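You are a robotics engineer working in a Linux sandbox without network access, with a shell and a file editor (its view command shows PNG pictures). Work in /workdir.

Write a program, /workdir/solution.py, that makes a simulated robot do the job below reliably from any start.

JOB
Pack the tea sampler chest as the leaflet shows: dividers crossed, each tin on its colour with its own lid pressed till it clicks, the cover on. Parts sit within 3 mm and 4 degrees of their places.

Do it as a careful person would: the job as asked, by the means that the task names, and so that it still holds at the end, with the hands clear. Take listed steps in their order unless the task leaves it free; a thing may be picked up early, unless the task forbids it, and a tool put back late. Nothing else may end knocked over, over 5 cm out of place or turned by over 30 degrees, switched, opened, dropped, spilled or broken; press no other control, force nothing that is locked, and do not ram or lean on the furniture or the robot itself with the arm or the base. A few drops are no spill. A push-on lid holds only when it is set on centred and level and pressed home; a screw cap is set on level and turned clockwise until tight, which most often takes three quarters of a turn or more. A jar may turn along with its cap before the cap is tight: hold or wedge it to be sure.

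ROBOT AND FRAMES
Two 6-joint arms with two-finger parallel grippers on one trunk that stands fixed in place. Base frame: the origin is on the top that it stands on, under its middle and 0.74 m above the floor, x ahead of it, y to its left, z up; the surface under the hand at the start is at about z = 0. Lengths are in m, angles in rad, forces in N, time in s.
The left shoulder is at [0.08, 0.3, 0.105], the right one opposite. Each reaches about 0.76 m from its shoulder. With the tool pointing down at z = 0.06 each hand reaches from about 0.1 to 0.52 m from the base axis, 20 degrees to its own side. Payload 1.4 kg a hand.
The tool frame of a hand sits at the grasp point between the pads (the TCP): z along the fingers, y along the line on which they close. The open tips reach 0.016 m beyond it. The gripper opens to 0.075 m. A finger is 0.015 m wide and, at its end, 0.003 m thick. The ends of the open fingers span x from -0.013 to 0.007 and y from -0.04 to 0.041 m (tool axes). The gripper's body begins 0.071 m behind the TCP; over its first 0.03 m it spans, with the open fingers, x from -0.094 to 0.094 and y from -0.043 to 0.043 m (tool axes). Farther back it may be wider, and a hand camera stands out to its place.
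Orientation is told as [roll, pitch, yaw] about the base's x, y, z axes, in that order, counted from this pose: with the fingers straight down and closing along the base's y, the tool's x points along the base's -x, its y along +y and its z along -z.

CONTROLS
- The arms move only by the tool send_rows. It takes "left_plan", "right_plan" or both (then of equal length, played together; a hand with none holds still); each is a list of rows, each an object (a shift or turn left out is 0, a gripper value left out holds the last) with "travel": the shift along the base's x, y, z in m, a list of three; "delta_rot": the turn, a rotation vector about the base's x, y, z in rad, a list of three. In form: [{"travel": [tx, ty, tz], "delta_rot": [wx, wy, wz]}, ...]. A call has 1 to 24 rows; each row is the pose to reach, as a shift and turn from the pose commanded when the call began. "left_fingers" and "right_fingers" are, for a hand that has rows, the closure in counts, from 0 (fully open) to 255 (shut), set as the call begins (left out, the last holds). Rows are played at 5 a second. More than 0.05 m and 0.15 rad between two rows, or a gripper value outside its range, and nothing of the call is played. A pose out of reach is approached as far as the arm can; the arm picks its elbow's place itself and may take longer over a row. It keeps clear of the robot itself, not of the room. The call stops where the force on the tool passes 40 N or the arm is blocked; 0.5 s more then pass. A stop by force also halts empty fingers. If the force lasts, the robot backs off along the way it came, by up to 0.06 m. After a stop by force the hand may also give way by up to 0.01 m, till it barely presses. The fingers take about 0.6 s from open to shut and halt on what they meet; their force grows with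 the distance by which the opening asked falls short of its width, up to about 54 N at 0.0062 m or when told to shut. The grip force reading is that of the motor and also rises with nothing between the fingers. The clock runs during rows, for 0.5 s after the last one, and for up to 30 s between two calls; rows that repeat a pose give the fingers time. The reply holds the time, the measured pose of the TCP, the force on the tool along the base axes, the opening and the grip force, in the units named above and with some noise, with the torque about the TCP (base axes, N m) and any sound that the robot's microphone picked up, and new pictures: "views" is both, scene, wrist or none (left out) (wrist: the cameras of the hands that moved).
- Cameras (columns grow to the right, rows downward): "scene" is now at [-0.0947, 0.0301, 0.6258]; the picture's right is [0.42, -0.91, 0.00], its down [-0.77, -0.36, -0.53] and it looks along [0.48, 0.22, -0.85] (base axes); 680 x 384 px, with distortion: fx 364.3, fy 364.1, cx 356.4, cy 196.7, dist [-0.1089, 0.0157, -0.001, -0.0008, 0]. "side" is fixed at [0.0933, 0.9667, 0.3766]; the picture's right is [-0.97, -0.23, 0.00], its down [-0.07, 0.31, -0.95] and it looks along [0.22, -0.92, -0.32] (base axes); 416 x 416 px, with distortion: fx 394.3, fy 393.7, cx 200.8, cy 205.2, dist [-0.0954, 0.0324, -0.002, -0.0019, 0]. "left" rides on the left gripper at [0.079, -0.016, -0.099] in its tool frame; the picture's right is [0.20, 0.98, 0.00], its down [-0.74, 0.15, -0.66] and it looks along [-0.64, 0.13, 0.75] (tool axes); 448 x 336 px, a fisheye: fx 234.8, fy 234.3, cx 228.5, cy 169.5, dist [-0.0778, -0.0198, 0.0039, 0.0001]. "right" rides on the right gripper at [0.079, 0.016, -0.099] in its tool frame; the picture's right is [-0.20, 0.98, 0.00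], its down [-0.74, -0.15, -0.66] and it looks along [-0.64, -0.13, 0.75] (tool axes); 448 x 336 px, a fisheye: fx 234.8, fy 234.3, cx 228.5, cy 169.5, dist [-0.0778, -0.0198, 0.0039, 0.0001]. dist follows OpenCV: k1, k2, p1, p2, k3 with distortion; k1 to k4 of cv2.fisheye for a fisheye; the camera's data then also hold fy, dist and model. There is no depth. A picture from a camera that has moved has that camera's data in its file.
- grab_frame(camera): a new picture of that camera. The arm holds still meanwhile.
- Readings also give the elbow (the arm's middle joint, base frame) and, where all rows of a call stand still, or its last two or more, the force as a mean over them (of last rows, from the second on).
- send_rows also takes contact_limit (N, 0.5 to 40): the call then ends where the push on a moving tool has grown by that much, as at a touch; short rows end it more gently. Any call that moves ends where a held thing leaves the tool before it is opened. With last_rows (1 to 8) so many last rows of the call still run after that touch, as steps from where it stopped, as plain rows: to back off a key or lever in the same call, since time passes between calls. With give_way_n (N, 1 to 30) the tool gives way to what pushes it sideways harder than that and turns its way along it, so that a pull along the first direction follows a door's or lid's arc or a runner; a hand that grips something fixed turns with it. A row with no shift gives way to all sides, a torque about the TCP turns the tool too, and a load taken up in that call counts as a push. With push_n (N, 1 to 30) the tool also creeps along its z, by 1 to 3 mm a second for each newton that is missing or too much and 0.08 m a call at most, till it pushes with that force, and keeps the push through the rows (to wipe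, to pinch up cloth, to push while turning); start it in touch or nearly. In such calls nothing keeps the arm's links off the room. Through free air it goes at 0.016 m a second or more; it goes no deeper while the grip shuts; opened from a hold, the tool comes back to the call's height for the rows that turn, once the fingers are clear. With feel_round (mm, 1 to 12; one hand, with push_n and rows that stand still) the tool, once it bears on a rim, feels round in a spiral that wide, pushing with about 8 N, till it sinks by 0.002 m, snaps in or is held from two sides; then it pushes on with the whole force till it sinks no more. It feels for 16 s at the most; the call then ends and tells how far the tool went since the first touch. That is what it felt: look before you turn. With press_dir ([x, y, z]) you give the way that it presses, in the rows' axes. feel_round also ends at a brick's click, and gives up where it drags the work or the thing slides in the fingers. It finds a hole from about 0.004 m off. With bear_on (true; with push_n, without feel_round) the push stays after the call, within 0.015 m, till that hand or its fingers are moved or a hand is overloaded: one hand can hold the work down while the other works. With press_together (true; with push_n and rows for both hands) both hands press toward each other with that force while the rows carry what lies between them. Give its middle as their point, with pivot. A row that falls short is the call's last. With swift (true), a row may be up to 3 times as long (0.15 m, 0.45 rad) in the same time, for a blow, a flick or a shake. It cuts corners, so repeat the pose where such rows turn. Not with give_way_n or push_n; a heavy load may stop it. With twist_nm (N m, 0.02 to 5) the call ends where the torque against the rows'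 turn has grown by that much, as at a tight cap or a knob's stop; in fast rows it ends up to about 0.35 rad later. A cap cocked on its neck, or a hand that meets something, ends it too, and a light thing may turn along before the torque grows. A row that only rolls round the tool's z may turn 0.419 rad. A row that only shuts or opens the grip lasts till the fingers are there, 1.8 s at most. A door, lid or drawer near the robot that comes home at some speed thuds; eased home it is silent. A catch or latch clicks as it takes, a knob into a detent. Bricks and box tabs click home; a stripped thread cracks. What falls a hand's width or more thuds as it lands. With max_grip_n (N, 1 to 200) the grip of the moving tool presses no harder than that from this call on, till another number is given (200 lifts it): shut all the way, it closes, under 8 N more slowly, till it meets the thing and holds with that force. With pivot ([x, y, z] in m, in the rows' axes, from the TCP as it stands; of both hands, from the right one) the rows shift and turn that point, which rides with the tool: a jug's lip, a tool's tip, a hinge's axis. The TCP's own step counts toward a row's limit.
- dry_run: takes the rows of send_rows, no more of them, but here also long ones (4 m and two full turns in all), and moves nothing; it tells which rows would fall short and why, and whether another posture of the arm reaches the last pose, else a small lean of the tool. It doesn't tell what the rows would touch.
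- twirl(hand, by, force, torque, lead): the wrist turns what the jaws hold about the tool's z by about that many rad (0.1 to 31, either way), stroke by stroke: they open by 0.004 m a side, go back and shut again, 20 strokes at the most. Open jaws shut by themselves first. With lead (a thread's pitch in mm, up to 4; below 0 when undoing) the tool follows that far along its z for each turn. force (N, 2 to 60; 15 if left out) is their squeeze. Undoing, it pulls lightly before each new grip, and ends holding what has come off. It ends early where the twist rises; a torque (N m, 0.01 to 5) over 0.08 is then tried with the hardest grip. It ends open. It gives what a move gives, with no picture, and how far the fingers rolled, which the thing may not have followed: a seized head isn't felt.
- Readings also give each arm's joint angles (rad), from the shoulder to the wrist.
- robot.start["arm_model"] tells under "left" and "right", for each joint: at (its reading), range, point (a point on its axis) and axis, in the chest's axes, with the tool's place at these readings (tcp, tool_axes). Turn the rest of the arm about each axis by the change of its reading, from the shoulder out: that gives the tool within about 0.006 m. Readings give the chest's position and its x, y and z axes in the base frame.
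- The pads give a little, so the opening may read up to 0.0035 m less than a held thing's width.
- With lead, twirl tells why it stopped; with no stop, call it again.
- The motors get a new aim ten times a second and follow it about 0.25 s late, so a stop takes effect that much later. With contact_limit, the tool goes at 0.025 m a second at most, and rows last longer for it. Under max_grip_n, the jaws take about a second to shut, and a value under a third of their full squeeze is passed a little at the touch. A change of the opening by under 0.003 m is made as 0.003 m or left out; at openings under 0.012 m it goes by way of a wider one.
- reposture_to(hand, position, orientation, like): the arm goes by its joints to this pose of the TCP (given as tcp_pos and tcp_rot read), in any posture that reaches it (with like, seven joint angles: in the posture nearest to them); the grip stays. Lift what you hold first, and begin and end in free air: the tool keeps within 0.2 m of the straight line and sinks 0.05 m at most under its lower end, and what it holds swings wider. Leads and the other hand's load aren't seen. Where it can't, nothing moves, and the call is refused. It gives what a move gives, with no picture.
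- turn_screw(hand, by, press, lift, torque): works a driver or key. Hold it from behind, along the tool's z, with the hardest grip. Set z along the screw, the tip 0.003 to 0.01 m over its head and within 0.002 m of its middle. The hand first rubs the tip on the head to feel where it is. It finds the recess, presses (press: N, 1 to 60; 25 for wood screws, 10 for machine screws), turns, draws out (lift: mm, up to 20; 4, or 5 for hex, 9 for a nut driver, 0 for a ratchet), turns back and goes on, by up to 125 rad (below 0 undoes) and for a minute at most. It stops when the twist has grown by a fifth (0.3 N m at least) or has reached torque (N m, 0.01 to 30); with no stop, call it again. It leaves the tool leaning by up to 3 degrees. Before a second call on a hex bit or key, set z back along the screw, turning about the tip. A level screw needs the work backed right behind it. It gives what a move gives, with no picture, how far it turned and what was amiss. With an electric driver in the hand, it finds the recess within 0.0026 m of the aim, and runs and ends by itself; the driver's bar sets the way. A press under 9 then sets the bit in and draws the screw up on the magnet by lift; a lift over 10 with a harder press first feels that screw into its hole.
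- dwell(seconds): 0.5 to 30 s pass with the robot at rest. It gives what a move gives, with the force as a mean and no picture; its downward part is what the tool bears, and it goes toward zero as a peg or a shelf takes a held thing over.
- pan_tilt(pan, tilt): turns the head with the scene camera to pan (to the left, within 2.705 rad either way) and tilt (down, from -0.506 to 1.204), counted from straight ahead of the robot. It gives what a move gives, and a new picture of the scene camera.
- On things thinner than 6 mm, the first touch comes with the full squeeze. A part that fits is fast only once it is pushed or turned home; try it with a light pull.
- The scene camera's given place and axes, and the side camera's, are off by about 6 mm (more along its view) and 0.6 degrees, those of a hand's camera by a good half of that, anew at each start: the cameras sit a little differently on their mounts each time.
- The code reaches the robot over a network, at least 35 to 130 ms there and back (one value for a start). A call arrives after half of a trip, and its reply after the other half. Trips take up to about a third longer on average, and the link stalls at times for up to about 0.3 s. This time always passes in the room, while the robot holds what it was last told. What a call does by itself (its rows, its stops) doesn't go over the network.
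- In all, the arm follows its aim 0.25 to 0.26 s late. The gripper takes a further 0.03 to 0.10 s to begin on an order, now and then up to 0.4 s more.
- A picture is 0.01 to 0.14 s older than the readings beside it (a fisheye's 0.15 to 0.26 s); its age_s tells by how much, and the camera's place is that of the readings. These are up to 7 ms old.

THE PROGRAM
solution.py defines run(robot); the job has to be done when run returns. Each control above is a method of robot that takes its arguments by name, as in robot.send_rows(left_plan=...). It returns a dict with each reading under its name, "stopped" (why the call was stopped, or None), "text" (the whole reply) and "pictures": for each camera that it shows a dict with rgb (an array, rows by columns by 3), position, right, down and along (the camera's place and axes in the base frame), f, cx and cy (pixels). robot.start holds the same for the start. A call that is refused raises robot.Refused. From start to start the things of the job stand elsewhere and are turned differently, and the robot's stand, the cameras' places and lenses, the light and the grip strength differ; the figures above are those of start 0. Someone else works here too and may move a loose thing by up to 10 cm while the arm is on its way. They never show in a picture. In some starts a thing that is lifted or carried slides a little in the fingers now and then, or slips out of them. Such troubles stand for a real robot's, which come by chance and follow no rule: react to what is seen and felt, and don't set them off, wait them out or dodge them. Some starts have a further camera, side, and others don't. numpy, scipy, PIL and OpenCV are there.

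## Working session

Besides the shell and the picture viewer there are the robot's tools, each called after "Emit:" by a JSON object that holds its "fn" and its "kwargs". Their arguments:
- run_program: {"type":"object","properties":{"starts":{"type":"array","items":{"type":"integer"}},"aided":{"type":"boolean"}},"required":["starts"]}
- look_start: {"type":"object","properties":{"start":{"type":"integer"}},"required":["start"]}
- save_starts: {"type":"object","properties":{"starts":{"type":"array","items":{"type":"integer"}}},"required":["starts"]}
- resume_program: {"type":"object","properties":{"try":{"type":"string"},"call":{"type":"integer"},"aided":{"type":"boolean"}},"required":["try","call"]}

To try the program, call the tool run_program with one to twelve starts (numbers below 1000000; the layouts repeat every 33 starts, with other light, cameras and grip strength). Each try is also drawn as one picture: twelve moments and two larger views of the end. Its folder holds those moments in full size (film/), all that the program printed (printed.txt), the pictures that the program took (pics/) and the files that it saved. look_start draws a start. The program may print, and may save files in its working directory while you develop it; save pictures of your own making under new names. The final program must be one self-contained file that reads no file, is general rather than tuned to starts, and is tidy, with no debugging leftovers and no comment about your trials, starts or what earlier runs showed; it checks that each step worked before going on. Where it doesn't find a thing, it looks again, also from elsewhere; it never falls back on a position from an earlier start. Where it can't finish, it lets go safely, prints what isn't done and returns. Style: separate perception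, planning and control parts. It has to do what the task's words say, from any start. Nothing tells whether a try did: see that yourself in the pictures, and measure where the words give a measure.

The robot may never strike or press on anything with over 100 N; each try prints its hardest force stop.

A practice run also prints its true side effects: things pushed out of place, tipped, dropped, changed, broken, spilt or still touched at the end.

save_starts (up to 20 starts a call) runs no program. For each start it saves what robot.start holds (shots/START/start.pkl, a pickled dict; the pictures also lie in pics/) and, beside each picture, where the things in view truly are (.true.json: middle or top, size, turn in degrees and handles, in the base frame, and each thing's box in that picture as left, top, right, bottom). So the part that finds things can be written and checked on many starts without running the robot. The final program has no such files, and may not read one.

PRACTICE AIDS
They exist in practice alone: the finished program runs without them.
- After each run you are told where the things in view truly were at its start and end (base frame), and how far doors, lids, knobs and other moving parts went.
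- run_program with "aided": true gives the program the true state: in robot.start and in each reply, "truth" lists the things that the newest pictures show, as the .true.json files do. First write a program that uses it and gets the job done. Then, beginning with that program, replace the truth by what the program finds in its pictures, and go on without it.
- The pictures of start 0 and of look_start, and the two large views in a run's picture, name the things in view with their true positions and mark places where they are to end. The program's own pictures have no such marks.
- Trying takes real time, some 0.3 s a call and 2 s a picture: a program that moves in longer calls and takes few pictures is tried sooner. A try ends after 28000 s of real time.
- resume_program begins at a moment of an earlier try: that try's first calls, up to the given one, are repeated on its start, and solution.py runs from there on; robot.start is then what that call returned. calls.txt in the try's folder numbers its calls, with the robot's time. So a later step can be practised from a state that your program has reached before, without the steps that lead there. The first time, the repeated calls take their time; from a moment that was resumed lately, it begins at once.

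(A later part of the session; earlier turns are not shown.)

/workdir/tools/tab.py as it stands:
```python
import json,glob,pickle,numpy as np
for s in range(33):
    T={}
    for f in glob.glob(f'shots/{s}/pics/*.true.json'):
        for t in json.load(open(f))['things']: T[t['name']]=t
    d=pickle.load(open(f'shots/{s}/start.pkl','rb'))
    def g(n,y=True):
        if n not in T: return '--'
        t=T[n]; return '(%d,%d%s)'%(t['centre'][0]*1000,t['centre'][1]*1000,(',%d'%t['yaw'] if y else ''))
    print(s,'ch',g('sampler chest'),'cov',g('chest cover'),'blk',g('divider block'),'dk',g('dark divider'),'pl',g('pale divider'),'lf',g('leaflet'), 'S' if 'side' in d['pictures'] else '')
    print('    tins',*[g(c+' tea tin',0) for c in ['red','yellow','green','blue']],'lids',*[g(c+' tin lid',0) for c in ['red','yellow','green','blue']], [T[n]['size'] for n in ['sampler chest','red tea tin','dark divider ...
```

```bash
cd /workdir; cat src/c_vision.py
```

```text
# ======================================================================================
# Perception: pictures, colours and the fitting of models to edges
# ======================================================================================

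# Log colours against the table top: red over green, blue over green, brightness; then how
# widely the hue and the brightness stray.
MATERIALS = {
    "table": (0.0, 0.0, -0.1, 0.05, 0.35), "hidden": (0.0, 0.0, -1.0, 0.3, 1.0),
    "finger": (0.02, 0.02, -0.95, 0.06, 0.4), "paper": (0.04, -0.04, 0.25, 0.06, 0.3),
    "red": (0.95, -0.11, -0.7, 0.07, 0.4), "yellow": (0.26, -1.18, -0.4, 0.07, 0.4),
    "green": (-0.52, -0.46, -0.7, 0.08, 0.4), "blue": (-0.44, 0.47, -0.6, 0.08, 0.4),
    "red label": (0.7, -0.09, -0.68, 0.08, 0.55), "yellow label": (0.24, -0.92, -0.55, 0.08, 0.55),
    "green label": (-0.38, -0.34, -0.75, 0.09, 0.55), "blue label": (-0.3, 0.37, -0.65, 0.09, 0.55),
    "wood": (0.41, -0.31, -0.85, 0.06, 0.5), "floor": (0.43, -0.36, -0.85, 0.06, 0.45),
    "block": (0.28, -0.36, -0.6, 0.06, 0.4), "pale": (0.2, -0.37, -0.3, 0.06, 0.4),
    "dark": (0.28, -0.2, -1.25, 0.08, 0.4), "brass": (0.29, -1.05, -0.8, 0.1, 0.6),
    "glass": (0.0, 0.01, -0.4, 0.08, 0.35), "steel": (0.03, -0.04, -0.2, 0.1, 0.5),
    "tea": (0.12, -0.04, -0.98, 0.07, 0.35), "print": (0.26, -0.23, -0.65, 0.07, 0.6),
}
MATERIAL_INDEX = {name: index for index, name in enumerate(MATERIALS)}
MATERIAL_TABLE = np.array(list(MATERIALS.values()), np.float32)
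TABLE, HIDDEN = MATERIAL_INDEX["table"], MATERIAL_INDEX["hidden"]


def likeness(tones, material):
    """How well log colours suit a material (an index, or one per colour), from 0 to 1."""
    u, v, light, hue_spread, light_spread = np.moveaxis(MATERIAL_TABLE[material], -1, 0)
    strength = np.hypot(u, v)
    cos, sin = np.cos(np.arctan2(v, u)), np.sin(np.arctan2(v, u))
    along = np.arcsinh((tones[..., 0] * cos + tones[..., 1] * sin) / 0.12) - np.arcsinh(strength / 0.12)
    along = along * np.hypot(0.12, strength) / (hue_spread + 0.27 * strength)
    across = (tones[..., 1] * cos - tones[..., 0] * sin) / (hue_spread + 0.04 * strength)
    misfit = along ** 2 + across ** 2 + ((tones[..., 2] - light) / light_spread) ** 2
    return (1 + misfit / 8) ** -4


class Picture:
    """One camera picture with its lens, its stated pose and its white balance."""

    def __init__(self, shot):
        self.rgb = np.asarray(shot["rgb"], np.float32)
        self.focal = np.array([shot["f"], shot.get("fy", shot["f"])])
        self.centre = np.array([shot["cx"], shot["cy"]])
        self.dist = np.r_[shot.get("dist", []), np.zeros(5)][:5]
        self.fisheye = shot.get("model") == "fisheye"
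        axes = np.array([shot["right"], shot["down"], shot["along"]], float).T
        self.pose = rigid(Rotation.from_matrix(axes).as_matrix(), shot["position"])
        logs = np.log(self.rgb[::3, ::3].reshape(-1, 3) + 6)
        logs = logs[logs.mean(1) > np.percentile(logs.mean(1), 35)]
        casts = logs - logs.mean(1, keepdims=True)
        cast = np.zeros(3)
        for width in (0.15, 0.08, 0.05):
            grey = np.abs(casts - cast).max(1) < width
            cast = np.median(casts[grey], 0) if grey.any() else cast
        self.white = (cast + np.percentile(logs[grey].mean(1) if grey.any() else logs, 35)).astype(np.float32)

    def tones(self, rgb):
        logs = np.log(np.maximum(rgb, 0) + 6) - self.white
        return np.stack([logs[..., 0] - logs[..., 1], logs[..., 2] - logs[..., 1], logs.mean(-1)], -1)

    def project(self, points):
        """Pixels of points that are given in the camera's frame."""
        k = self.dist
        if self.fisheye:
            radius = norm(points[..., :2]) + 1e-12
            angle = np.minimum(np.arctan2(radius, points[..., 2]), 1.6)
            square = angle ** 2
            scale = angle * (1 + square * (k[0] + square * (k[1] + square * (k[2] + square * k[3])))) / radius
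            return points[..., :2] * scale[..., None] * self.focal + self.centre
        flat = points[..., :2] / np.maximum(points[..., 2:], 1e-3)
        x, y, square = flat[..., 0], flat[..., 1], np.minimum((flat ** 2).sum(-1), 2.5)
        skew = np.stack([2 * k[2] * x * y + k[3] * (square + 2 * x * x),
                         2 * k[3] * x * y + k[2] * (square + 2 * y * y)], -1) * (square < 2.5)[..., None]
        scale = 1 + square * (k[0] + square * (k[1] + square * k[4]))
        return (flat * scale[..., None] + skew) * self.focal + self.centre

    def shows(self, pixels, border=3):
        height, width = self.rgb.shape[:2]
        inside = ((pixels > border) & (pixels < [width - 1 - border, height - 1 - border])).all(-1)
        if self.fisheye:
            inside &= norm(pixels - self.centre) < 0.95 * self.focal[0] - border
        return inside

    def sample(self, pixels, image=None):
        pixels = pixels.astype(np.float32)
        return cv2.remap(self.rgb if image is None else image, pixels[..., 0], pixels[..., 1],
                         cv2.INTER_LINEAR, borderMode=cv2.BORDER_REPLICATE)


def cast_rays(bodies, camera, rays):
    """For rays in the camera's frame: the distance, material, body, solid and upward part of
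    the normal of the first thing that each meets."""
    count = len(rays)
    depth, material = np.full(count, np.inf), np.full(count, TABLE)
    owner, part, facing_up = np.full(count, -1), np.full(count, -1), np.ones(count)
    for index, body in enumerate(bodies):
        world = body.world()
        view = inverse(world) @ camera
        eye, local = view[:3, 3], rays @ view[:3, :3].T
        offset = body.middle - eye
        near = np.flatnonzero(offset @ offset - np.maximum(local @ offset, 0) ** 2 < body.size ** 2)
        for number, solid in enumerate(body.solids if len(near) else ()):
            reach, normals = solid.hit(eye, local[near])
            first = reach < depth[near]
            chosen, normals = near[first], normals[first]
            depth[chosen], owner[chosen], part[chosen] = reach[first], index, number
            material[chosen] = np.where(normals[:, 2] > 0.9, MATERIAL_INDEX[solid.top], MATERIAL_INDEX[solid.material])
            facing_up[chosen] = normals @ world[2, :3]
    return depth, material, owner, part, facing_up


class Outline:
    """The edges of some bodies that a camera should see, with the materials on both their sides."""

    SIDE_STEP = 1.6

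    def __init__(self, picture, camera, bodies, wanted):
        self.picture, self.camera, self.bodies = picture, camera, bodies
        rows = []
        for body in wanted:
            view = inverse(camera.world()) @ body.world()
            for number, solid in enumerate(body.solids):
                points, tangents = solid.edges(inverse(view)[:3, 3])
                rows.append(np.c_[carry(view, points), tangents @ view[:3, :3].T,
                                  np.tile([bodies.index(body), number], (len(points), 1))])
        rows = np.vstack(rows)
        across = np.cross(unit(rows[:, :3]), rows[:, 3:6])
        keep = picture.shows(picture.project(rows[:, :3]), 4) & (rows[:, 2] > 0.01) & (norm(across) > 0.25)
        points, across, owner, part = rows[keep, :3], unit(across[keep]), *rows[keep, 6:].T.astype(int)
        rays, distance = unit(points), norm(points)
        step = across * self.SIDE_STEP / picture.focal[0]
        cast = cast_rays(bodies, camera.world(), unit(np.vstack([rays - step, rays + step, rays])))
        depth, material, met, met_part, facing_up = (np.reshape(values, (3, -1)) for values in cast)
        own = (met[:2] == owner) & (met_part[:2] == part)
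        covered = (depth[:2] < distance - 4 * MM) & (met[:2] != owner)
        contrast = norm((MATERIAL_TABLE[material[0], :3] - MATERIAL_TABLE[material[1], :3]) * [1, 1, 0.5])
        brighter = np.where(contrast < 0.15, np.round(facing_up[1] - facing_up[0]), 0)
        crease = (brighter != 0) & own.all(0) & (material[0] == MATERIAL_INDEX["wood"])
        keep = ((depth[2] > distance - 1.2 * MM) & own.any(0) & ~covered.any(0)
                & (material[:2] != HIDDEN).all(0) & ((contrast >= 0.15) | crease))
        self.points, self.owner = points[keep], owner[keep]
        self.material, self.brighter = material[:2, keep], brighter[keep]
        self.pixels = picture.project(self.points)
        slopes = np.stack([picture.project(self.points + 1e-5 * axis) - self.pixels for axis in np.eye(3)], -1) / 1e-5
        along = unit(np.einsum("nij,nj->ni", slopes, np.cross(across[keep], rays[keep])))
        self.normals = np.c_[along[:, 1], -along[:, 0]]
        self.normals *= np.sign(np.einsum("ni,nij,nj->n", self.normals, slopes, across[keep]))[:, None]
        self.pull = np.einsum("ni,nij->nj", self.normals, slopes)

    def jacobian(self, coordinates):
        """How many pixels each edge point moves along its normal for each (node, axis)."""
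        twists, eye = {}, inverse(self.camera.world())
        for node in {node for node, _ in coordinates}:
            moves = np.array([body.rides_on(node) for body in self.bodies])[self.owner] * 1.0 - self.camera.rides_on(node)
            twists[node] = np.zeros((len(self.points), 6))
            if moves.any():
                frame = eye @ node.world()
                lever = np.cross(self.points - frame[:3, 3], self.pull)
                twists[node] = moves[:, None] * np.c_[self.pull @ frame[:3, :3], lever @ frame[:3, :3]]
        return np.stack([twists[node][:, axis] for node, axis in coordinates], 1)

    def search(self, reach):
        """Offsets along the normals, and how much each looks like the expected edge."""
        offsets = np.arange(-reach - 3, reach + 3.01, 0.5)
        line = self.pixels[:, None] + self.normals[:, None] * offsets[:, None]
        along = np.c_[-self.normals[:, 1], self.normals[:, 0]][:, None]
        profile = np.mean([self.picture.sample(line + k * along) for k in (-1, 0, 1)], axis=0)
        slope = norm(gaussian_filter1d(profile, 1.2, axis=1, order=1))
        smooth = self.picture.tones(uniform_filter1d(profile, 3, axis=1))
        sides = smooth[:, 2:-10], smooth[:, 10:-2]
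        own = [likeness(sides[k], self.material[k][:, None]) for k in (0, 1)]
        swapped = [likeness(sides[k], self.material[1 - k][:, None]) for k in (0, 1)]
        for k in (0, 1):
            unknown = (self.material[k] == TABLE)[:, None]
            own[k] = np.where(unknown, np.maximum(own[k], 0.3 * (1 - swapped[k] / (own[1 - k] + 1e-6))), own[k])
        fit = np.sqrt(own[0] * own[1])
        told = own[0] * own[1] / (own[0] * own[1] + own[0] * swapped[1] + swapped[0] * own[1] + 1e-9)
        shading = np.clip((sides[1][..., 2] - sides[0][..., 2]) * self.brighter[:, None] / 0.3, 0, 1)
        change = norm(sides[1] - sides[0])
        match = np.sqrt(fit) * np.where(self.brighter[:, None] != 0, 0.7 * shading, np.clip(2.5 * told - 0.7, 0, 1))
        left, middle, right = slope[:, 5:-7], slope[:, 6:-6], slope[:, 7:-5]
        peak = (middle >= left) & (middle > right) & self.picture.shows(line[:, 6:-6])
        fine = 0.25 * (right - left) / np.maximum(2 * middle - left - right, 1e-6)
        score = peak * match * np.clip(change / 0.25, 0, 1) * middle / maximum_filter1d(middle, 7, axis=1).clip(1e-6)
        return offsets[6:-6] + peak * fine, score


def loose(x=0.0, y=0.0, z=0.0, roll=0.0, pitch=0.0, yaw=0.0):
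    """Standard deviations along a node's own axes, given in millimetres and degrees."""
    return np.r_[np.array([x, y, z]) * MM, np.array([roll, pitch, yaw]) * DEG]


class Belief:
    """One joint Gaussian over the errors of all poses that are not exactly known."""

    def __init__(self):
        self.coordinates = []
        self.covariance = np.zeros((0, 0))

    def reset(self, node, spread=np.zeros(6)):
        """Forgets what was known of the node's pose and gives it a new uncertainty."""
        keep = [index for index, (owner, _) in enumerate(self.coordinates) if owner is not node]
        axes = np.flatnonzero(spread)
        self.coordinates = [self.coordinates[index] for index in keep] + [(node, axis) for axis in axes]
        self.covariance = block_diag(self.covariance[np.ix_(keep, keep)], np.diag(spread[axes] ** 2))

    def blur(self, node, spread):
        growth = [spread[axis] ** 2 * (owner is node) for owner, axis in self.coordinates]
        self.covariance = self.covariance + np.diag(growth)

    def poses(self):
        return {node: node.pose for node, _ in self.coordinates}

    def move(self, origins, errors):
        twists = {node: np.zeros(6) for node in origins}
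        for (node, axis), error in zip(self.coordinates, errors):
            twists[node][axis] = error
        for node, twist in twists.items():
            node.pose = origins[node] @ from_twist(twist)


@dataclass
class Fit:
    """How many edge points of a body were expected in a picture, and how many were found."""
    expected: int = 0
    found: int = 0
    accepted: bool = False

    @property
    def share(self):
        return self.found / max(self.expected, 1)


def best_guess(slopes, score):
    """A coarse search, over the likely errors, for the best match of all edge points."""
    generator = np.random.default_rng(0)
    chosen = generator.permutation(len(score))[:350]
    axes = np.linalg.svd(slopes[chosen], full_matrices=False)[2][:6]
    slopes, score = slopes[chosen] @ axes.T, score[chosen]
    size, middle = len(axes), score.shape[1] // 2
    mean, spread = np.zeros(size), 1.3 * np.eye(size)
    for blur in (7, 5, 4, 3, 2.5, 2):
        soft = gaussian_filter1d(maximum_filter1d(score, 3, axis=1), blur, axis=1, mode="constant") * blur
        soft = np.pad(np.minimum(soft, 1.2), ((0, 0), (1, 1)))
        steps = mean + generator.standard_normal((700, size)) @ spread.T
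        steps[0], steps[1] = 0, mean
        index = np.clip(np.rint(2 * steps @ slopes.T).astype(int) + middle + 1, 0, soft.shape[1] - 1)
        merit = soft[np.arange(len(soft)), index].mean(1) - 0.004 * (steps ** 2).sum(1)
        elite = steps[np.argsort(-merit)[:40]]
        mean = elite[:15].mean(0)
        spread = np.linalg.cholesky(np.atleast_2d(np.cov(elite.T)) + 1e-5 * np.eye(size))
    return mean @ axes


def fit_edges(picture, camera, bodies, wanted, belief, least_share=0.6):
    """Corrects the belief so that the edges of the wanted bodies lie on the picture's; if too
    few of them are found there, everything stays as it was."""
    origins, root = belief.poses(), np.linalg.cholesky(belief.covariance)
    state, fit = np.zeros(len(root)), Fit()
    for stage in range(3):
        outline = Outline(picture, camera, bodies, wanted)
        count = len(outline.points)
        if count < 20:
            belief.move(origins, 0 * state)
            return Fit()
        slopes = outline.jacobian(belief.coordinates) @ root
        reach = (int(np.clip(3.5 * norm(slopes).mean() + 2, 4, 30)), 4, 3)[stage]
        offsets, score = outline.search(reach)
        step = best_guess(slopes, score) if reach > 4 else 0 * state
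        rows = np.arange(count)
        for width in (2.5, 2.0, 1.5, 1.2, 1.0) if stage < 2 else (1.5, 1.0, 0.8, 0.7, 0.7):
            misses = offsets - (slopes @ step)[:, None]
            merit = score / (1 + (misses / width) ** 2) ** 2
            best = merit.argmax(1)
            weight, miss = merit[rows, best] * min(1.5, 200 / count), misses[rows, best]
            information = slopes.T @ (slopes * weight[:, None]) + np.eye(len(state))
            step = step + np.linalg.solve(information, slopes.T @ (weight * miss) - state - step)
        state = state + step
        belief.move(origins, root @ state)
    matched = (score[rows, best] > 0.15) & (np.abs(miss) < 1.0)
    fit.expected, fit.found = count, int(matched.sum())
    fit.accepted = fit.share >= least_share and norm(state) < 6
    fit.debug, fit.strain = (outline, matched, miss, weight), norm(state)  # DEV
    if fit.accepted:
        belief.covariance = root @ np.linalg.solve(information, root.T)
    else:
        belief.move(origins, 0 * state)
    return fit


class TableMap:
    """A picture laid flat on the table top, in which things are sought by their colours."""

    CELL, CORNER, SHAPE = 3 * MM, np.array([-0.15, -0.81]), (480, 540)

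    def __init__(self, picture, camera):
        self.camera = camera.world()
        self.rays = self._rays(np.indices(self.SHAPE).transpose(1, 2, 0))
        pixels = picture.project(self.rays)
        self.seen = picture.shows(pixels) & (self.rays[..., 2] > 0.1)
        self.tones = picture.tones(picture.sample(pixels))
        self.layers = {}

    def _rays(self, cells):
        spots = cells * self.CELL + self.CORNER
        return unit(carry(inverse(self.camera), np.concatenate([spots, 0 * spots[..., :1]], -1)))

    def _layer(self, material, width=1):
        if (material, width) not in self.layers:
            layer = (likeness(self.tones, material) * self.seen).astype(np.float32)
            self.layers[material, width] = cv2.blur(layer, (width, width))
        return self.layers[material, width]

    def _seeds(self, thing, known, count):
        """Cells where much of the thing's main colour lies that no known body accounts for."""
        evidence = self._layer(MATERIAL_INDEX[thing.solids[0].material])
        cells = evidence > 0.2
        cells[cells] = cast_rays(known, self.camera, self.rays[cells])[2] < 0
        width = int(1.2 * thing.size / self.CELL)
        evidence = cv2.blur(evidence * cells, (width, width))
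        seeds = []
        while len(seeds) < count and evidence.max() > 0.012:
            seeds.append(np.array(np.unravel_index(evidence.argmax(), self.SHAPE)))
            cv2.circle(evidence, seeds[-1][::-1].tolist(), int(0.9 * width), 0, -1)
        return seeds

    def _match(self, thing, parts, seed):
        """The score and pose of the best match of the thing's colours near a seed."""
        generator = np.random.default_rng(0)
        stride = max(1, int(thing.size / 16 / self.CELL))
        eye, shrink = self.camera[:3, 3], 1 - thing.middle[2] / self.camera[2, 3]
        centre = eye[:2] + (seed * self.CELL + self.CORNER - eye[:2]) * shrink
        half = int((thing.size + norm(centre - eye[:2]) / eye[2] * thing.middle[2]) / shrink / self.CELL / stride) + 2
        cells = seed + (np.indices((2 * half + 1,) * 2).reshape(2, -1).T - half) * stride
        rays, slides = self._rays(cells), (np.indices((25, 25)).reshape(2, -1).T - 12) * stride
        best = 0.0, None
        for yaw in np.arange(0, thing.kind.period + 1e-3, 10 * DEG):
            thing.pose = upright(*centre, 0, yaw)
            depth, material = cast_rays(parts, self.camera, rays)[:2]
            shown = (material != TABLE) & (material != HIDDEN)
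            if shown.sum() <= 4 * (material == HIDDEN).sum():
                continue
            near = cv2.dilate(shown.reshape(2 * half + 1, -1).astype(np.uint8), np.ones((5, 5), np.uint8)).ravel() > 0
            gain = np.where(shown, eye[2] / -(rays @ self.camera[2, :3] * depth), 1 / shrink)
            score, total = 0, 0
            for index in np.unique(material[shown]):
                unlike = near & (likeness(MATERIAL_TABLE[:, :3], index) < 0.3)[material]
                weight = (material == index).sum() ** 0.4
                total += weight
                for sign, mask in ((1, material == index), (-1, unlike)):
                    chosen = generator.permutation(np.flatnonzero(mask))[:70]
                    if len(chosen):
                        spots = (cells[chosen] + slides[:, None] * gain[chosen, None]).astype(np.float32)
                        values = cv2.remap(self._layer(index, stride), spots[..., 1], spots[..., 0], cv2.INTER_NEAREST)
                        score = score + sign * weight * values.mean(1)
            if score.max() / total > best[0]:
                best = score.max() / total, upright(*(centre + slides[score.argmax()] * self.CELL), 0, yaw)
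        return best

    def candidates(self, thing, parts, known):
        """Likely poses of a thing, with the parts that ride on it, the best first."""
        pose = thing.pose
        matches = [self._match(thing, parts, seed) for seed in self._seeds(thing, known, 3 if thing.kind.period else 6)]
        thing.pose = pose
        return sorted((match for match in matches if match[0] > 0.1), key=lambda match: -match[0])
```

```bash
cd /workdir; cat src/d_world.py; cat tools/build.py tools/dv.py tools/mont.py; cat tmp/t10.py
```

```text
# ======================================================================================
# Perception: the state of the robot and the things
# ======================================================================================

class Limb:
    """One arm as a chain of nodes. Each joint has an unknown zero, which the pictures correct,
    and some play, which trails the way that the joint last moved."""

    PLAY = np.array([4, 2, 2, 2, 4, 2]) * 1e-3

    def __init__(self, side, belief):
        self.side, self.belief, self.kinematics = side, belief, Kinematics(side)
        self.zeros, self.links, parent = [], [], None
        for offset, axis, solids in zip(self.kinematics.links, Kinematics.AXES, link_solids()):
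            self.zeros.append(Body("zero", (), offset, parent))
            parent = Body("link", solids, None, self.zeros[-1])
            self.links.append(parent)
            belief.reset(self.zeros[-1], 0.025 * np.eye(6)[3 + axis])
        self.tool = Body("palm", palm_solids(), self.kinematics.flange, parent)
        self.fingers = [Body("finger", finger_solids(sign), None, self.tool) for sign in (1, -1)]
        mount = camera_mount(side)
        seat = Body("seat", (), shift(*mount[:3, 3]), self.tool)
        self.camera = Body("camera", (), rigid(mount[:3, :3]), seat)
        belief.reset(seat, loose(3, 3, 3, 0.35, 0.35, 0.35))
        self.read, self.slack, self.width = None, np.zeros(6), OPEN_WIDTH

    def follow(self, reading):
        """Takes over a reading; the farther the arm has moved, the less certain its zeros are."""
        self.read_pose = rigid(Rotation.from_euler("xyz", reading[self.side + "_tcp_rot"]).as_matrix(),
                               reading[self.side + "_tcp_pos"]) @ TOOL_DOWN
        joints, sign = reading[self.side + "_joint angles"], SIDES[self.side]
        angles = np.array([-sign * joints[0], joints[1], joints[3] - np.pi / 2, joints[4] - np.pi / 2,
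                           sign * (joints[5] - np.pi / 2), sign * joints[6]])
        solved = self.kinematics.solve(self.read_pose)
        if solved is not None and np.abs(solved - angles).max() < 0.01:
            angles = solved
        change = np.zeros(6) if self.read is None else angles - self.read
        slack = np.clip(self.slack - change, -self.PLAY, self.PLAY)
        doubts = 0.4 * np.abs(slack - self.slack) + min(0.004, 0.012 * norm(change))
        self.read, self.slack, self.width = angles, slack, reading[self.side + "_width"]
        for zero, link, axis, angle, doubt in zip(self.zeros, self.links, Kinematics.AXES, angles + slack, doubts):
            link.pose = turn(axis, angle)
            self.belief.blur(zero, np.full(6, doubt))
        for finger, sign in zip(self.fingers, (1, -1)):
            finger.pose = shift(0, sign * self.width / 2)

    def offsets(self):
        return np.array([rotvec(zero.pose)[axis] for zero, axis in zip(self.zeros, Kinematics.AXES)])

    def angles(self):
        """The best estimate of the true joint angles."""
        return self.read + self.slack + self.offsets()

    def bodies(self):
        return self.links[:4] + [self.tool] + self.fingers


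@dataclass
class View:
    """A picture, the camera that took it, and how well each thing fitted."""
    picture: Picture
    camera: Body
    fits: dict = field(default_factory=dict)

    def confirms(self, thing):
        return self.fits.get(thing, Fit()).accepted

    def contradicts(self, thing):
        fit = self.fits.get(thing, Fit())
        return fit.expected >= 30 and not fit.accepted


class World:
    """All that is believed about the robot and the things, and how pictures correct it."""

    def __init__(self, reading):
        self.belief = Belief()
        self.limbs = {side: Limb(side, self.belief) for side in SIDES}
        self.mast = Body("mast", mast_solids())
        self.head_camera = Body("head camera", (), None, Body("head"))
        self.belief.reset(self.head_camera, loose(6, 6, 10, 0.6, 0.6, 0.6))
        self.things = make_things()
        self.follow(reading)

    def follow(self, reading):
        for limb in self.limbs.values():
            limb.follow(reading)

    def known(self):
        return [thing for thing in self.things.values() if thing.known]

    def missing(self):
        return [thing for thing in self.things.values() if not thing.known and thing.parent is None]

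    def bodies(self):
        return self.known() + [self.mast] + [body for limb in self.limbs.values() for body in limb.bodies()]

    def load(self, thing):
        """The thing and all that rides on it."""
        return [other for other in self.things.values() if other.rides_on(thing)]

    def put(self, thing, parent, pose, spread):
        """Gives a thing a new parent and pose, with the uncertainty that its kind allows."""
        thing.parent, thing.pose, thing.known = parent, pose, True
        self.belief.reset(thing, spread * [1, 1, 1, 1, 1, thing.kind.period > 0])

    def observe(self, name, shot):
        """Fits all that is known to a picture, the most telling things first."""
        view = View(Picture(shot), self.limbs[name].camera if name in SIDES else self.head_camera)
        bodies, eye = self.bodies(), view.picture.pose[:3, 3]
        if name not in SIDES:
            self.head_camera.parent.pose = view.picture.pose
            self.belief.blur(self.head_camera, loose(0.5, 0.5, 0.5, 0.05, 0.05, 0.05))
        elif self.limbs[name].width > OPEN_WIDTH - MM:
            fit_edges(view.picture, view.camera, bodies, self.limbs[name].fingers, self.belief)
        things = [thing for thing in self.known() if thing.kind is not LEAFLET or name not in SIDES]
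        things.sort(key=lambda thing: norm(thing.world()[:3, 3] - eye) / thing.size)
        for thing in things:
            self.belief.blur(thing, loose(0.3, 0.3, 0.1, 0.1, 0.1, 0.15))
            view.fits[thing] = fit_edges(view.picture, view.camera, bodies, [thing], self.belief)
        for thing in filter(view.contradicts, things):
            self.refit(view, thing, loose(3, 3, 2, 2, 2, 2))
        return view

    def refit(self, view, thing, spread):
        """Fits a thing again that may have shifted by so much."""
        before = self.belief.covariance
        self.belief.blur(thing, spread)
        view.fits[thing] = fit_edges(view.picture, view.camera, self.bodies(), [thing], self.belief)
        if not view.confirms(thing):
            self.belief.covariance = before
        return view.confirms(thing)

    def search(self, view, things):
        """Looks all over a picture for things that stand on the table."""
        table = TableMap(view.picture, view.camera) if things else None
        for thing in things:
            parts = self.load(thing)
            others = [body for body in self.bodies() if body not in parts]
            pose = self._identify(view, table, thing, parts, others)
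            if pose is not None:
                self.put(thing, None, pose, loose(10, 10, 0, 0, 0, 4))
                for part in parts:
                    if not part.known:
                        self.put(part, part.parent, part.pose, loose(2, 0.4, 0, 1, 0, 0.4))
                view.fits[thing] = fit_edges(view.picture, view.camera, self.bodies(), parts, self.belief, 0.4)

    def _identify(self, view, table, thing, parts, others):
        """The candidate pose whose edges fit best, if any fits."""
        before, best, least = thing.pose, None, 0.0
        for score, pose in table.candidates(thing, parts, others)[:3]:
            for quarter in (0, 1) if thing.kind is COVER else (0,):
                thing.pose, trial = pose @ turn(2, quarter * np.pi / 2), Belief()
                scale = max(1.0, thing.size / 0.12)
                trial.reset(thing, loose(5 * scale, 5 * scale, 0, 0, 0, 6 * (thing.kind.period > 0)))
                fit = fit_edges(view.picture, view.camera, others + parts, parts, trial, 0.45)
                middle = carry(thing.pose, [thing.middle])
                free = all(other.gap(middle)[0] > 0.015 for other in others if other in self.things.values())
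                merit = (score + 0.5) * fit.share * min(1.0, fit.found / 50)
                self.note = getattr(self, 'note', []) + [(thing.name, score, fit, merit, thing.pose, free)]  # DEV
                if fit.accepted and free and merit > max(least, 0.55):
                    best, least = thing.pose, merit
        thing.pose = before
        return best


import glob,sys,re
def source(dev=True):
    s=''.join(open(f).read() for f in sorted(glob.glob('/workdir/src/[a-y]_*.py')))
    if not dev: s=''.join(l for l in s.splitlines(True) if '# DEV' not in l)
    return s.rstrip()+'\n'
if __name__=='__main__':
    mode=sys.argv[1] if len(sys.argv)>1 else 'lib'
    open('/workdir/tools/sol.py','w').write(source())
    if mode=='final': open('/workdir/solution.py','w').write(source(False))
    elif mode!='lib': open('/workdir/solution.py','w').write(source()+''.join('\n\n'+open(f).read() for f in sys.argv[1:]))
import sys,os,pickle,json,glob,time
sys.path.insert(0,'/workdir/tools')
import build; open('/workdir/tools/sol.py','w').write(build.source())
from sol import *
from mont import mont
np.set_printoptions(precision=2,suppress=True,linewidth=170)
def loadshot(f):
    c=json.load(open(f[:-4]+'.json'));c['rgb']=cv2.imread(f)[:,:,::-1].copy();return c
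def readpose(r,h): return rigid(Rotation.from_euler('xyz',r[h+'_tcp_rot']).as_matrix(),r[h+'_tcp_pos'])@TOOL_DOWN
def tw(v): return np.r_[v[:3]/MM,v[3:]/DEG]
def draw(pic,fits,s=3,box=None,gamma=.7,label=None):
    if not isinstance(fits,(list,tuple)): fits=[fits]
    fits=[f.debug if hasattr(f,'debug') else f for f in fits if hasattr(f,'debug') or isinstance(f,tuple)]
    im=pic.rgb[:,:,::-1].astype('uint8');H,W=im.shape[:2]
    if box=='auto' and fits:
        U=np.vstack([f[0].pixels for f in fits]);box=[max(0,int(U[:,0].min())-8),max(0,int(U[:,1].min())-8),min(W,int(U[:,0].max())+9),min(H,int(U[:,1].max())+9)]
    x0,y0,x1,y1=box if box and box!='auto' else (0,0,W,H)
    z=(255*(cv2.resize(im[y0:y1,x0:x1],None,fx=s,fy=s,interpolation=cv2.INTER_CUBIC)/255.)**gamma).astype('uint8')
    for o,m,miss,w in fits:
        for p,k in zip(o.pixels,m):
            cv2.circle(z,(int(((p[0]-x0+.5)*s-.5)*16),int(((p[1]-y0+.5)*s-.5)*16)),13,(0,255,0) if k else (255,0,255),-1,cv2.LINE_AA,4)
    return cv2.rotate(z,cv2.ROTATE_180) if pic.fisheye else z
def truth(s):
    T={}
    for f in glob.glob(f'/workdir/shots/{s}/pics/*.true.json'):
        for t in json.load(open(f))['things']: T[t['name']]=t
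    return T
def wire(im,pic,campose,bodies,s=1,col=(0,255,255)):
    for b in bodies:
        V=inverse(campose)@b.world()
        for so in b.solids:
            if isinstance(so,Hull): P=so._edge_samples()[:,:3]
            else:
                e=so.edged;so.edged=True;P=so.edges(inverse(V)[:3,3])[0];so.edged=e
            P=carry(V,P);P=P[P[:,2]>.02]
            for p in pic.project(P): cv2.circle(im,(int((p[0]+.5)*s),int((p[1]+.5)*s)),0,col,-1)
    return im
import sys,cv2,numpy as np
def mont(files,out,cols,scale=1.0,labels=None):
    ims=[cv2.imread(f) if isinstance(f,str) else f for f in files]
    ims=[cv2.resize(i,None,fx=scale,fy=scale,interpolation=cv2.INTER_AREA if scale<1 else cv2.INTER_CUBIC) for i in ims]
    h=max(i.shape[0] for i in ims); w=max(i.shape[1] for i in ims)
    rows=(len(ims)+cols-1)//cols
    M=np.zeros((rows*h,cols*w,3),np.uint8)
    for k,i in enumerate(ims):
        r,c=divmod(k,cols); M[r*h:r*h+i.shape[0],c*w:c*w+i.shape[1]]=i
        lab=labels[k] if labels else (files[k].replace('/pics','')[-28:] if isinstance(files[k],str) else str(k))
        cv2.putText(M,lab,(c*w+3,r*h+12),cv2.FONT_HERSHEY_SIMPLEX,0.42,(0,255,255),1)
    cv2.imwrite(out,M)
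if __name__=='__main__':
    mont(sys.argv[4:],sys.argv[1],int(sys.argv[2]),float(sys.argv[3]))
import sys; sys.path.insert(0,'tools')
from dv import *
TN={'chest':'sampler chest','cover':'chest cover','block':'divider block','leaflet':'leaflet','dark divider':'dark divider','pale divider':'pale divider'}
for c in COLOURS: TN[c+' tin']=c+' tea tin';TN[c+' lid']=c+' tin lid'
if __name__=='__main__':
 for s in map(int,sys.argv[1:]):
    d=pickle.load(open(f'shots/{s}/start.pkl','rb'));B=Belief();L=[Limb(h,B) for h in SIDES];T=truth(s)
    for l in L: l.follow(d)
    pic=Picture(d['pictures']['scene']);cam=Body('cam',(),pic.pose);t0=time.time();M=TableMap(pic,cam);th=make_things();known=L[0].bodies()+L[1].bodies();out=[]
    for n,t in th.items():
        if t.parent: continue
        parts=[p for p in th.values() if p.rides_on(t)]
        C=M.candidates(t,parts,known);tr=T.get(TN[n])
        def e(p): return '%d/%d'%(norm(p[:2,3]-tr['centre'][:2])*1e3,wrap(yaw_of(p)-tr['yaw']*DEG,t.kind.period)/DEG if t.kind.period else 0) if tr else '?'
        out.append(n+': '+' '.join('%.2f(%s)'%(sc,e(p)) for sc,p in C[:2]))
        if C and tr and norm(C[0][1][:2,3]-tr['centre'][:2])<.04: t.pose=C[0][1];known+=parts
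    print(s,'%.1fs'%(time.time()-t0),' | '.join(out))
```

```bash
cd /workdir; python3 tools/tab.py; ls runs/011_start0 runs/011_start0/*; cat solution.py | tail -50; cat shots/0/pics/000_scene.true.json | head -60
```

```text
0 ch (388,226,-175) cov (426,446,93) blk (220,398,-77) dk (194,392,-77) pl (245,403,-77) lf (631,185,-92) S
    tins (313,21) (114,123) (506,-82) (213,45) lids (410,62) (401,-82) (217,-45) (208,-152) [[0.156, 0.148, 0.042], [0.054, 0.054, 0.058], [0.134, 0.003, 0.033]] []
1 ch (398,83,-92) cov (383,311,-101) blk (223,297,-70) dk (198,288,-70) pl (247,306,-70) lf (630,161,-85) S
    tins (222,169) (267,-217) (172,-29) (98,-171) lids (370,-112) (357,-346) (402,-252) (523,-133) [[0.156, 0.148, 0.042], [0.054, 0.054, 0.058], [0.134, 0.003, 0.033]] []
2 ch (317,31,-89) cov (388,257,-81) blk (220,224,-113) dk (196,234,-113) pl (244,214,-113) lf (622,97,-96) S
    tins (428,-176) (250,-129) (151,34) (440,9) lids (451,114) (352,-101) (107,-162) (450,-75) [[0.156, 0.148, 0.042], [0.054, 0.054, 0.058], [0.134, 0.003, 0.033]] []
3 ch (333,-156,-110) cov (399,91,-89) blk (163,4,-100) dk (138,9,-100) pl (189,-1,-100) lf (620,-150,-91) S
    tins (154,-150) (166,-239) (261,-351) (386,-438) lids (454,-308) (371,-532) (66,-510) (280,-446) [[0.156, 0.148, 0.042], [0.054, 0.054, 0.058], [0.134, 0.003, 0.033]] []
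4 ch (285,113,-86) cov (335,344,-90) blk (197,280,-88) dk (171,279,-88) pl (223,281,-88) lf (572,61,-93) S
    tins (352,-53) (402,-141) (151,-42) (11,-131) lids (78,118) (213,-119) (428,-240) (333,-310) [[0.156, 0.148, 0.042], [0.054, 0.054, 0.058], [0.134, 0.003, 0.033]] []
5 ch (308,68,-78) cov (405,308,102) blk (232,250,-60) dk (210,237,-60) pl (255,263,-60) lf (629,44,-88) S
    tins (301,-81) (472,85) (324,-199) (95,-125) lids (406,-156) (168,73) (234,-178) (191,-349) [[0.156, 0.148, 0.042], [0.054, 0.054, 0.058], [0.134, 0.003, 0.033]] []
6 ch (208,174,-92) cov (387,386,-86) blk (222,352,-115) dk (199,363,-115) pl (246,341,-115) lf (587,180,-91) S
    tins (276,-8) (290,-190) (372,-34) (176,-160) lids (386,156) (136,24) (412,-166) (384,48) [[0.156, 0.148, 0.042], [0.054, 0.054, 0.058], [0.134, 0.003, 0.033]] []
7 ch (328,217,-6) cov (339,422,-79) blk (184,401,-104) dk (159,408,-104) pl (209,395,-104) lf (562,283,-87) S
    tins (538,-73) (136,217) (384,-165) (273,-235) lids (123,84) (126,-38) (254,-91) (410,6) [[0.156, 0.148, 0.042], [0.054, 0.054, 0.058], [0.134, 0.003, 0.033]] []
8 ch (317,211,-89) cov (401,440,100) blk (255,445,-91) dk (229,446,-91) pl (281,445,-91) lf (627,248,-89) S
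    tins (48,-102) (236,31) (154,315) (340,-273) lids (445,-153) (259,-86) (346,12) (458,258) [[0.156, 0.148, 0.042], [0.054, 0.054, 0.058], [0.134, 0.003, 0.033]] []
9 ch (221,33,164) cov (388,242,88) blk (238,242,-114) dk (214,253,-114) pl (262,231,-114) lf (627,145,-87) S
    tins (197,-136) (439,-109) (231,-371) (399,84) lids (304,-175) (569,-169) (173,-274) (474,-220) [[0.156, 0.148, 0.042], [0.054, 0.054, 0.058], [0.134, 0.003, 0.033]] []
10 ch (292,250,130) cov (386,471,-95) blk (196,465,-92) dk (170,466,-92) pl (222,464,-92) lf (595,367,-92) S
    tins (322,9) (274,94) (361,-119) (205,-90) lids (452,106) (245,-218) (137,141) (437,23) [[0.156, 0.148, 0.042], [0.054, 0.054, 0.058], [0.134, 0.003, 0.033]] []
11 ch (349,141,-69) cov (388,392,-90) blk (255,347,-98) dk (230,351,-98) pl (281,343,-98) lf (616,157,-83) S
    tins (290,-121) (147,190) (183,-258) (158,-9) lids (481,-154) (348,-240) (371,-28) (154,83) [[0.156, 0.148, 0.042], [0.054, 0.054, 0.058], [0.134, 0.003, 0.033]] []
12 ch (198,55,120) cov (417,279,-85) blk (243,249,-107) dk (218,256,-107) pl (268,241,-107) lf (628,154,-93) S
    tins (459,-36) (386,137) (462,-158) (358,-49) lids (249,-339) (442,-334) (238,-219) (226,-106) [[0.156, 0.148, 0.042], [0.054, 0.054, 0.058], [0.134, 0.003, 0.033]] []
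13 ch (339,162,-86) cov (401,362,-100) blk (246,347,-96) dk (220,350,-96) pl (271,344,-96) lf (612,227,-90) S
    tins (66,-110) (286,-33) (186,172) (457,-120) lids (177,75) (275,-155) (259,-252) (451,-12) [[0.156, 0.148, 0.042], [0.054, 0.054, 0.058], [0.134, 0.003, 0.033]] []
14 ch (380,172,85) cov (406,391,-100) blk (193,365,-89) dk (167,364,-89) pl (219,365,-89) lf (631,109,-93) S
    tins (342,-81) (254,-187) (144,-72) (190,34) lids (159,154) (136,-185) (502,-165) (456,-53) [[0.156, 0.148, 0.042], [0.054, 0.054, 0.058], [0.134, 0.003, 0.033]] []
15 ch (320,115,89) cov (398,324,-94) blk (167,239,-85) dk (141,236,-85) pl (193,241,-85) lf (633,112,-97) S
    tins (326,-51) (225,-28) (530,-168) (150,118) lids (463,16) (367,-270) (238,-183) (270,-270) [[0.156, 0.148, 0.042], [0.054, 0.054, 0.058], [0.134, 0.003, 0.033]] []
16 ch (293,-11,-173) cov (355,203,98) blk (172,214,-94) dk (147,216,-94) pl (198,213,-94) lf (579,-8,-96) S
    tins (344,-394) (119,-64) (105,30) (549,-284) lids (240,-470) (345,-261) (218,-238) (319,-151) [[0.156, 0.148, 0.042], [0.054, 0.054, 0.058], [0.134, 0.003, 0.033]] []
17 ch (336,124,-68) cov (393,397,-93) blk (187,350,-66) dk (164,340,-66) pl (211,361,-66) lf (600,232,-94) S
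    tins (155,194) (127,-21) (371,-25) (443,-136) lids (308,-290) (336,-124) (195,-203) (137,-108) [[0.156, 0.148, 0.042], [0.054, 0.054, 0.058], [0.134, 0.003, 0.033]] []
18 ch (299,112,-98) cov (380,357,-94) blk (192,366,-79) dk (167,361,-79) pl (218,371,-79) lf (623,52,-83) S
    tins (214,-45) (120,190) (439,134) (434,-169) lids (169,-270) (448,-73) (287,-173) (338,-43) [[0.156, 0.148, 0.042], [0.054, 0.054, 0.058], [0.134, 0.003, 0.033]] []
19 ch (331,71,15) cov (416,281,88) blk (227,249,-58) dk (204,236,-58) pl (249,263,-58) lf (637,70,-98) S
    tins (97,-77) (436,-87) (549,-200) (148,15) lids (301,-170) (195,-88) (160,-184) (231,-284) [[0.156, 0.148, 0.042], [0.054, 0.054, 0.058], [0.134, 0.003, 0.033]] []
20 ch (517,-4,-156) cov (768,-101,-158) blk (724,145,-175) dk (722,171,-175) pl (726,119,-175) lf (588,-346,179) S
    tins (116,-32) (273,-276) (317,31) (354,281) lids (345,-58) (216,-35) (289,-171) (224,86) [[0.156, 0.148, 0.042], [0.054, 0.054, 0.058], [0.134, 0.003, 0.033]] []
21 ch (310,115,-81) cov (406,338,-74) blk (233,305,-78) dk (208,300,-78) pl (259,311,-78) lf (620,133,-88) S
    tins (133,183) (277,-160) (410,-104) (601,-146) lids (442,20) (478,-194) (171,-52) (377,-310) [[0.156, 0.148, 0.042], [0.054, 0.054, 0.058], [0.134, 0.003, 0.033]] []
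22 ch (201,175,-12) cov (362,507,146) blk (181,398,-111) dk (157,407,-111) pl (205,389,-111) lf (581,118,-83) S
    tins (262,-213) (260,-63) (356,294) (61,90) lids (367,132) (138,1) (28,-124) (405,-22) [[0.156, 0.148, 0.042], [0.054, 0.054, 0.058], [0.134, 0.003, 0.033]] []
23 ch (240,158,89) cov (407,382,99) blk (228,356,-92) dk (202,357,-92) pl (254,355,-92) lf (640,166,-99) S
    tins (411,156) (402,-88) (526,-148) (214,-131) lids (432,-4) (310,-13) (210,-261) (426,-175) [[0.156, 0.148, 0.042], [0.054, 0.054, 0.058], [0.134, 0.003, 0.033]] []
24 ch (361,358,173) cov (387,541,-95) blk (148,426,-86) dk (122,424,-86) pl (174,427,-86) lf (611,403,-89) S
    tins (302,210) (182,263) (140,112) (431,102) lids (466,201) (383,-39) (99,19) (302,119) [[0.156, 0.148, 0.042], [0.054, 0.054, 0.058], [0.134, 0.003, 0.033]] []
25 ch (303,-50,-87) cov (385,202,-101) blk (143,105,-114) dk (119,116,-114) pl (166,94,-114) lf (617,-90,-94) S
    tins (283,-218) (381,-230) (306,-408) (418,-357) lids (455,-63) (140,-422) (134,-124) (174,-279) [[0.156, 0.148, 0.042], [0.054, 0.054, 0.058], [0.134, 0.003, 0.033]] []
26 ch (312,-134,-92) cov (416,74,-100) blk (202,83,-105) dk (177,89,-105) pl (227,76,-105) lf (635,-120,-87) S
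    tins (254,-474) (346,-375) (474,-133) (159,-247) lids (161,-82) (127,-551) (483,-398) (68,-466) [[0.156, 0.148, 0.042], [0.054, 0.054, 0.058], [0.134, 0.003, 0.033]] []
27 ch (226,155,-179) cov (388,333,-98) blk (204,332,-62) dk (181,319,-62) pl (227,344,-62) lf (612,49,-82) S
    tins (269,-68) (155,-38) (411,97) (225,-150) lids (361,-104) (329,-186) (470,-220) (264,-273) [[0.156, 0.148, 0.042], [0.054, 0.054, 0.058], [0.134, 0.003, 0.033]] []
28 ch (235,139,-16) cov (389,370,-94) blk (236,354,-98) dk (210,358,-98) pl (262,351,-98) lf (642,164,-83) S
    tins (76,-90) (251,-54) (349,-246) (483,-128) lids (439,233) (149,-212) (437,24) (406,148) [[0.156, 0.148, 0.042], [0.054, 0.054, 0.058], [0.134, 0.003, 0.033]] []
29 ch (383,40,82) cov (392,285,-70) blk (187,185,-72) dk (162,177,-72) pl (212,193,-72) lf (648,74,-84) S
    tins (250,-405) (233,34) (432,-136) (131,39) lids (349,-234) (85,-139) (445,-332) (327,-141) [[0.156, 0.148, 0.042], [0.054, 0.054, 0.058], [0.134, 0.003, 0.033]] []
30 ch (310,46,-88) cov (424,252,-86) blk (227,266,-74) dk (202,259,-74) pl (252,273,-74) lf (637,123,-96) S
    tins (425,-125) (292,-315) (505,-311) (312,-113) lids (207,-210) (455,94) (144,83) (92,-87) [[0.156, 0.148, 0.042], [0.054, 0.054, 0.058], [0.134, 0.003, 0.033]] []
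31 ch (371,144,171) cov (380,381,-178) blk (181,343,-81) dk (156,339,-81) pl (207,347,-81) lf (605,207,-82) S
    tins (36,-93) (187,215) (308,-58) (160,14) lids (351,-165) (181,-68) (294,-295) (442,-106) [[0.156, 0.148, 0.042], [0.054, 0.054, 0.058], [0.134, 0.003, 0.033]] []
32 ch (342,163,-85) cov (379,346,-89) blk (230,382,-88) dk (204,381,-88) pl (256,382,-88) lf (620,235,-78) S
    tins (216,-186) (154,239) (277,-27) (199,-7) lids (468,-124) (172,110) (413,-35) (331,-254) [[0.156, 0.148, 0.042], [0.054, 0.054, 0.058], [0.134, 0.003, 0.033]] []
runs/011_start0/calls.txt
runs/011_start0/film.png
runs/011_start0/log.pkl
runs/011_start0/printed.txt
runs/011_start0/solution.py

runs/011_start0:
calls.txt
film
film.png
log.pkl
pics
printed.txt
solution.py

runs/011_start0/film:
00_0s.png
01_0s.png
02_7s.png
03_7s.png
04_7s.png
05_8s.png
06_8s.png
07_13s.png
08_13s.png
09_13s.png
10_13s.png
11_13s.png

runs/011_start0/pics:
000_left.json
000_left.png
000_right.json
000_right.png
000_scene.json
000_scene.png
000_side.json
000_side.png
004_scene.json
004_scene.png
006_scene.json
006_scene.png
    def search(self, view, things):
        """Looks all over a picture for things that stand on the table."""
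        table = TableMap(view.picture, view.camera) if things else None
        for thing in things:
            parts = self.load(thing)
            others = [body for body in self.bodies() if body not in parts]
            pose = self._identify(view, table, thing, parts, others)
            if pose is not None:
                self.put(thing, None, pose, loose(10, 10, 0, 0, 0, 4))
                for part in parts:
                    if not part.known:
                        self.put(part, part.parent, part.pose, loose(2, 0.4, 0, 1, 0, 0.4))
                view.fits[thing] = fit_edges(view.picture, view.camera, self.bodies(), parts, self.belief, 0.4)

    def _identify(self, view, table, thing, parts, others):
        """The candidate pose whose edges fit best, if any fits."""
        before, best, least = thing.pose, None, 0.0
        for score, pose in table.candidates(thing, parts, others)[:3]:
            for quarter in (0, 1) if thing.kind is COVER else (0,):
                thing.pose, trial = pose @ turn(2, quarter * np.pi / 2), Belief()
                scale = max(1.0, thing.size / 0.12)
                trial.reset(thing, loose(5 * scale, 5 * scale, 0, 0, 0, 6 * (thing.kind.period > 0)))
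                fit = fit_edges(view.picture, view.camera, others + parts, parts, trial, 0.45)
                middle = carry(thing.pose, [thing.middle])
                free = all(other.gap(middle)[0] > 0.015 for other in others if other in self.things.values())
                merit = (score + 0.5) * fit.share * min(1.0, fit.found / 50)
                self.note = getattr(self, 'note', []) + [(thing.name, score, fit, merit, thing.pose, free)]  # DEV
                if fit.accepted and free and merit > max(least, 0.55):
                    best, least = thing.pose, merit
        thing.pose = before
        return best


import pickle
def run(robot):
    W=World(robot.start);log=[robot.start]
    cmd={h:W.limbs[h].read_pose for h in SIDES};q={h:W.limbs[h].read for h in SIDES}
    def go(**goals):
        n=12;kw={}
        for h,g in goals.items():
            K=W.limbs[h].kinematics;P=[K.forward(q[h]+(np.array(g)-q[h])*min(k,n)/n) for k in range(1,n+3)]
            kw[h+'_plan']=[{'travel':list(difference(p,cmd[h])[:3]),'delta_rot':list(difference(p,cmd[h])[3:])} for p in P];cmd[h]=P[-1];q[h]=np.array(g)
        r=robot.send_rows(**kw)
        if r['stopped'] or 'short' in r['text'] or 'reach' in r['text']: print(r['text'][:300])
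    go(left=[0,-.15,.1,-.45,0,0],right=[0,-.75,.55,-.35,0,0])
    go(left=[1.3,-.15,.1,-.45,0,0])
    log.append(robot.pan_tilt(pan=.1,tilt=.98))
    go(right=[.6,-.3,.25,-.45,0,0])
    log.append(robot.pan_tilt(pan=-.45,tilt=1.1))
    pickle.dump(log,open('log.pkl','wb'))
{"time_s": 0.0, "things": [{"name": "sampler chest", "centre": [0.388, 0.226, 0.021], "size": [0.156, 0.148, 0.042], "yaw": -175.0, "tilt": 0, "foot_top_z": [0.0, 0.042], "box": [320, 99, 409, 178]}, {"name": "dark divider", "centre": [0.194, 0.392, 0.025], "size": [0.134, 0.003, 0.033], "yaw": -77.0, "tilt": 0, "foot_top_z": [0.008, 0.041], "box": [218, 163, 283, 184]}, {"name": "pale divider", "centre": [0.245, 0.403, 0.025], "size": [0.126, 0.003, 0.033], "yaw": -77.0, "tilt": 0, "foot_top_z": [0.008, 0.041], "box": [268, 150, 290, 165]}, {"name": "red tea tin", "centre": [0.313, 0.021, 0.029], "size": [0.054, 0.054, 0.058], "yaw": -108.0, "tilt": 0, "foot_top_z": [0.0, 0.058], "box": [430, 175, 463, 214]}, {"name": "yellow tea tin", "centre": [0.114, 0.123, 0.029], "size": [0.054, 0.054, 0.058], "yaw": -78.0, "tilt": 0, "foot_top_z": [0.0, 0.058], "box": [338, 242, 370, 281]}, {"name": "green tea tin", "centre": [0.506, -0.082, 0.029], "size": [0.054, 0.054, 0.058], "yaw": -102.0, "tilt": 0, "foot_top_z": [0.0, 0.058], "box": [501, 126, 535, 161]}, {"name": "blue tea tin", "centre": [0.213, 0.045, 0.029], "size": [0.054, 0.054, 0.058], "yaw": -101.0, "tilt": 0, "foot_top_z": [0.0, 0.058], "box": [400, 212, 433, 252]}, {"name": "chest cover", "centre": [0.426, 0.446, 0.035], "size": [0.155, 0.147, 0.069], "yaw": 93.0, "tilt": 0, "foot_top_z": [0.0, 0.069], "box": [270, 64, 331, 132]}, {"name": "red tin lid", "centre": [0.41, 0.062, 0.008], "size": [0.055, 0.055, 0.015], "yaw": 56.0, "tilt": 0, "foot_top_z":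 [0.0, 0.015], "box": [427, 146, 454, 170]}, {"name": "yellow tin lid", "centre": [0.401, -0.082, 0.008], "size": [0.055, 0.055, 0.015], "yaw": 84.0, "tilt": 0, "foot_top_z": [0.0, 0.015], "box": [490, 173, 518, 199]}, {"name": "green tin lid", "centre": [0.217, -0.045, 0.008], "size": [0.055, 0.055, 0.015], "yaw": 137.0, "tilt": 0, "foot_top_z": [0.0, 0.015], "box": [445, 239, 477, 270]}, {"name": "blue tin lid", "centre": [0.208, -0.152, 0.008], "size": [0.055, 0.055, 0.015], "yaw": -8.0, "tilt": 0, "foot_top_z": [0.0, 0.015], "box": [500, 266, 534, 299]}, {"name": "divider block", "centre": [0.22, 0.398, 0.01], "size": [0.11, 0.072, 0.02], "yaw": -77.0, "tilt": 0, "foot_top_z": [0.0, 0.02], "box": [268, 159, 287, 189]}, {"name": "leaflet", "centre": [0.631, 0.185, 0.133], "size": [0.42, 0.193, 0.265], "yaw": -92.0, "tilt": 0, "foot_top_z": [0.0, 0.265], "box": [329, -29, 555, 136]}]}
```

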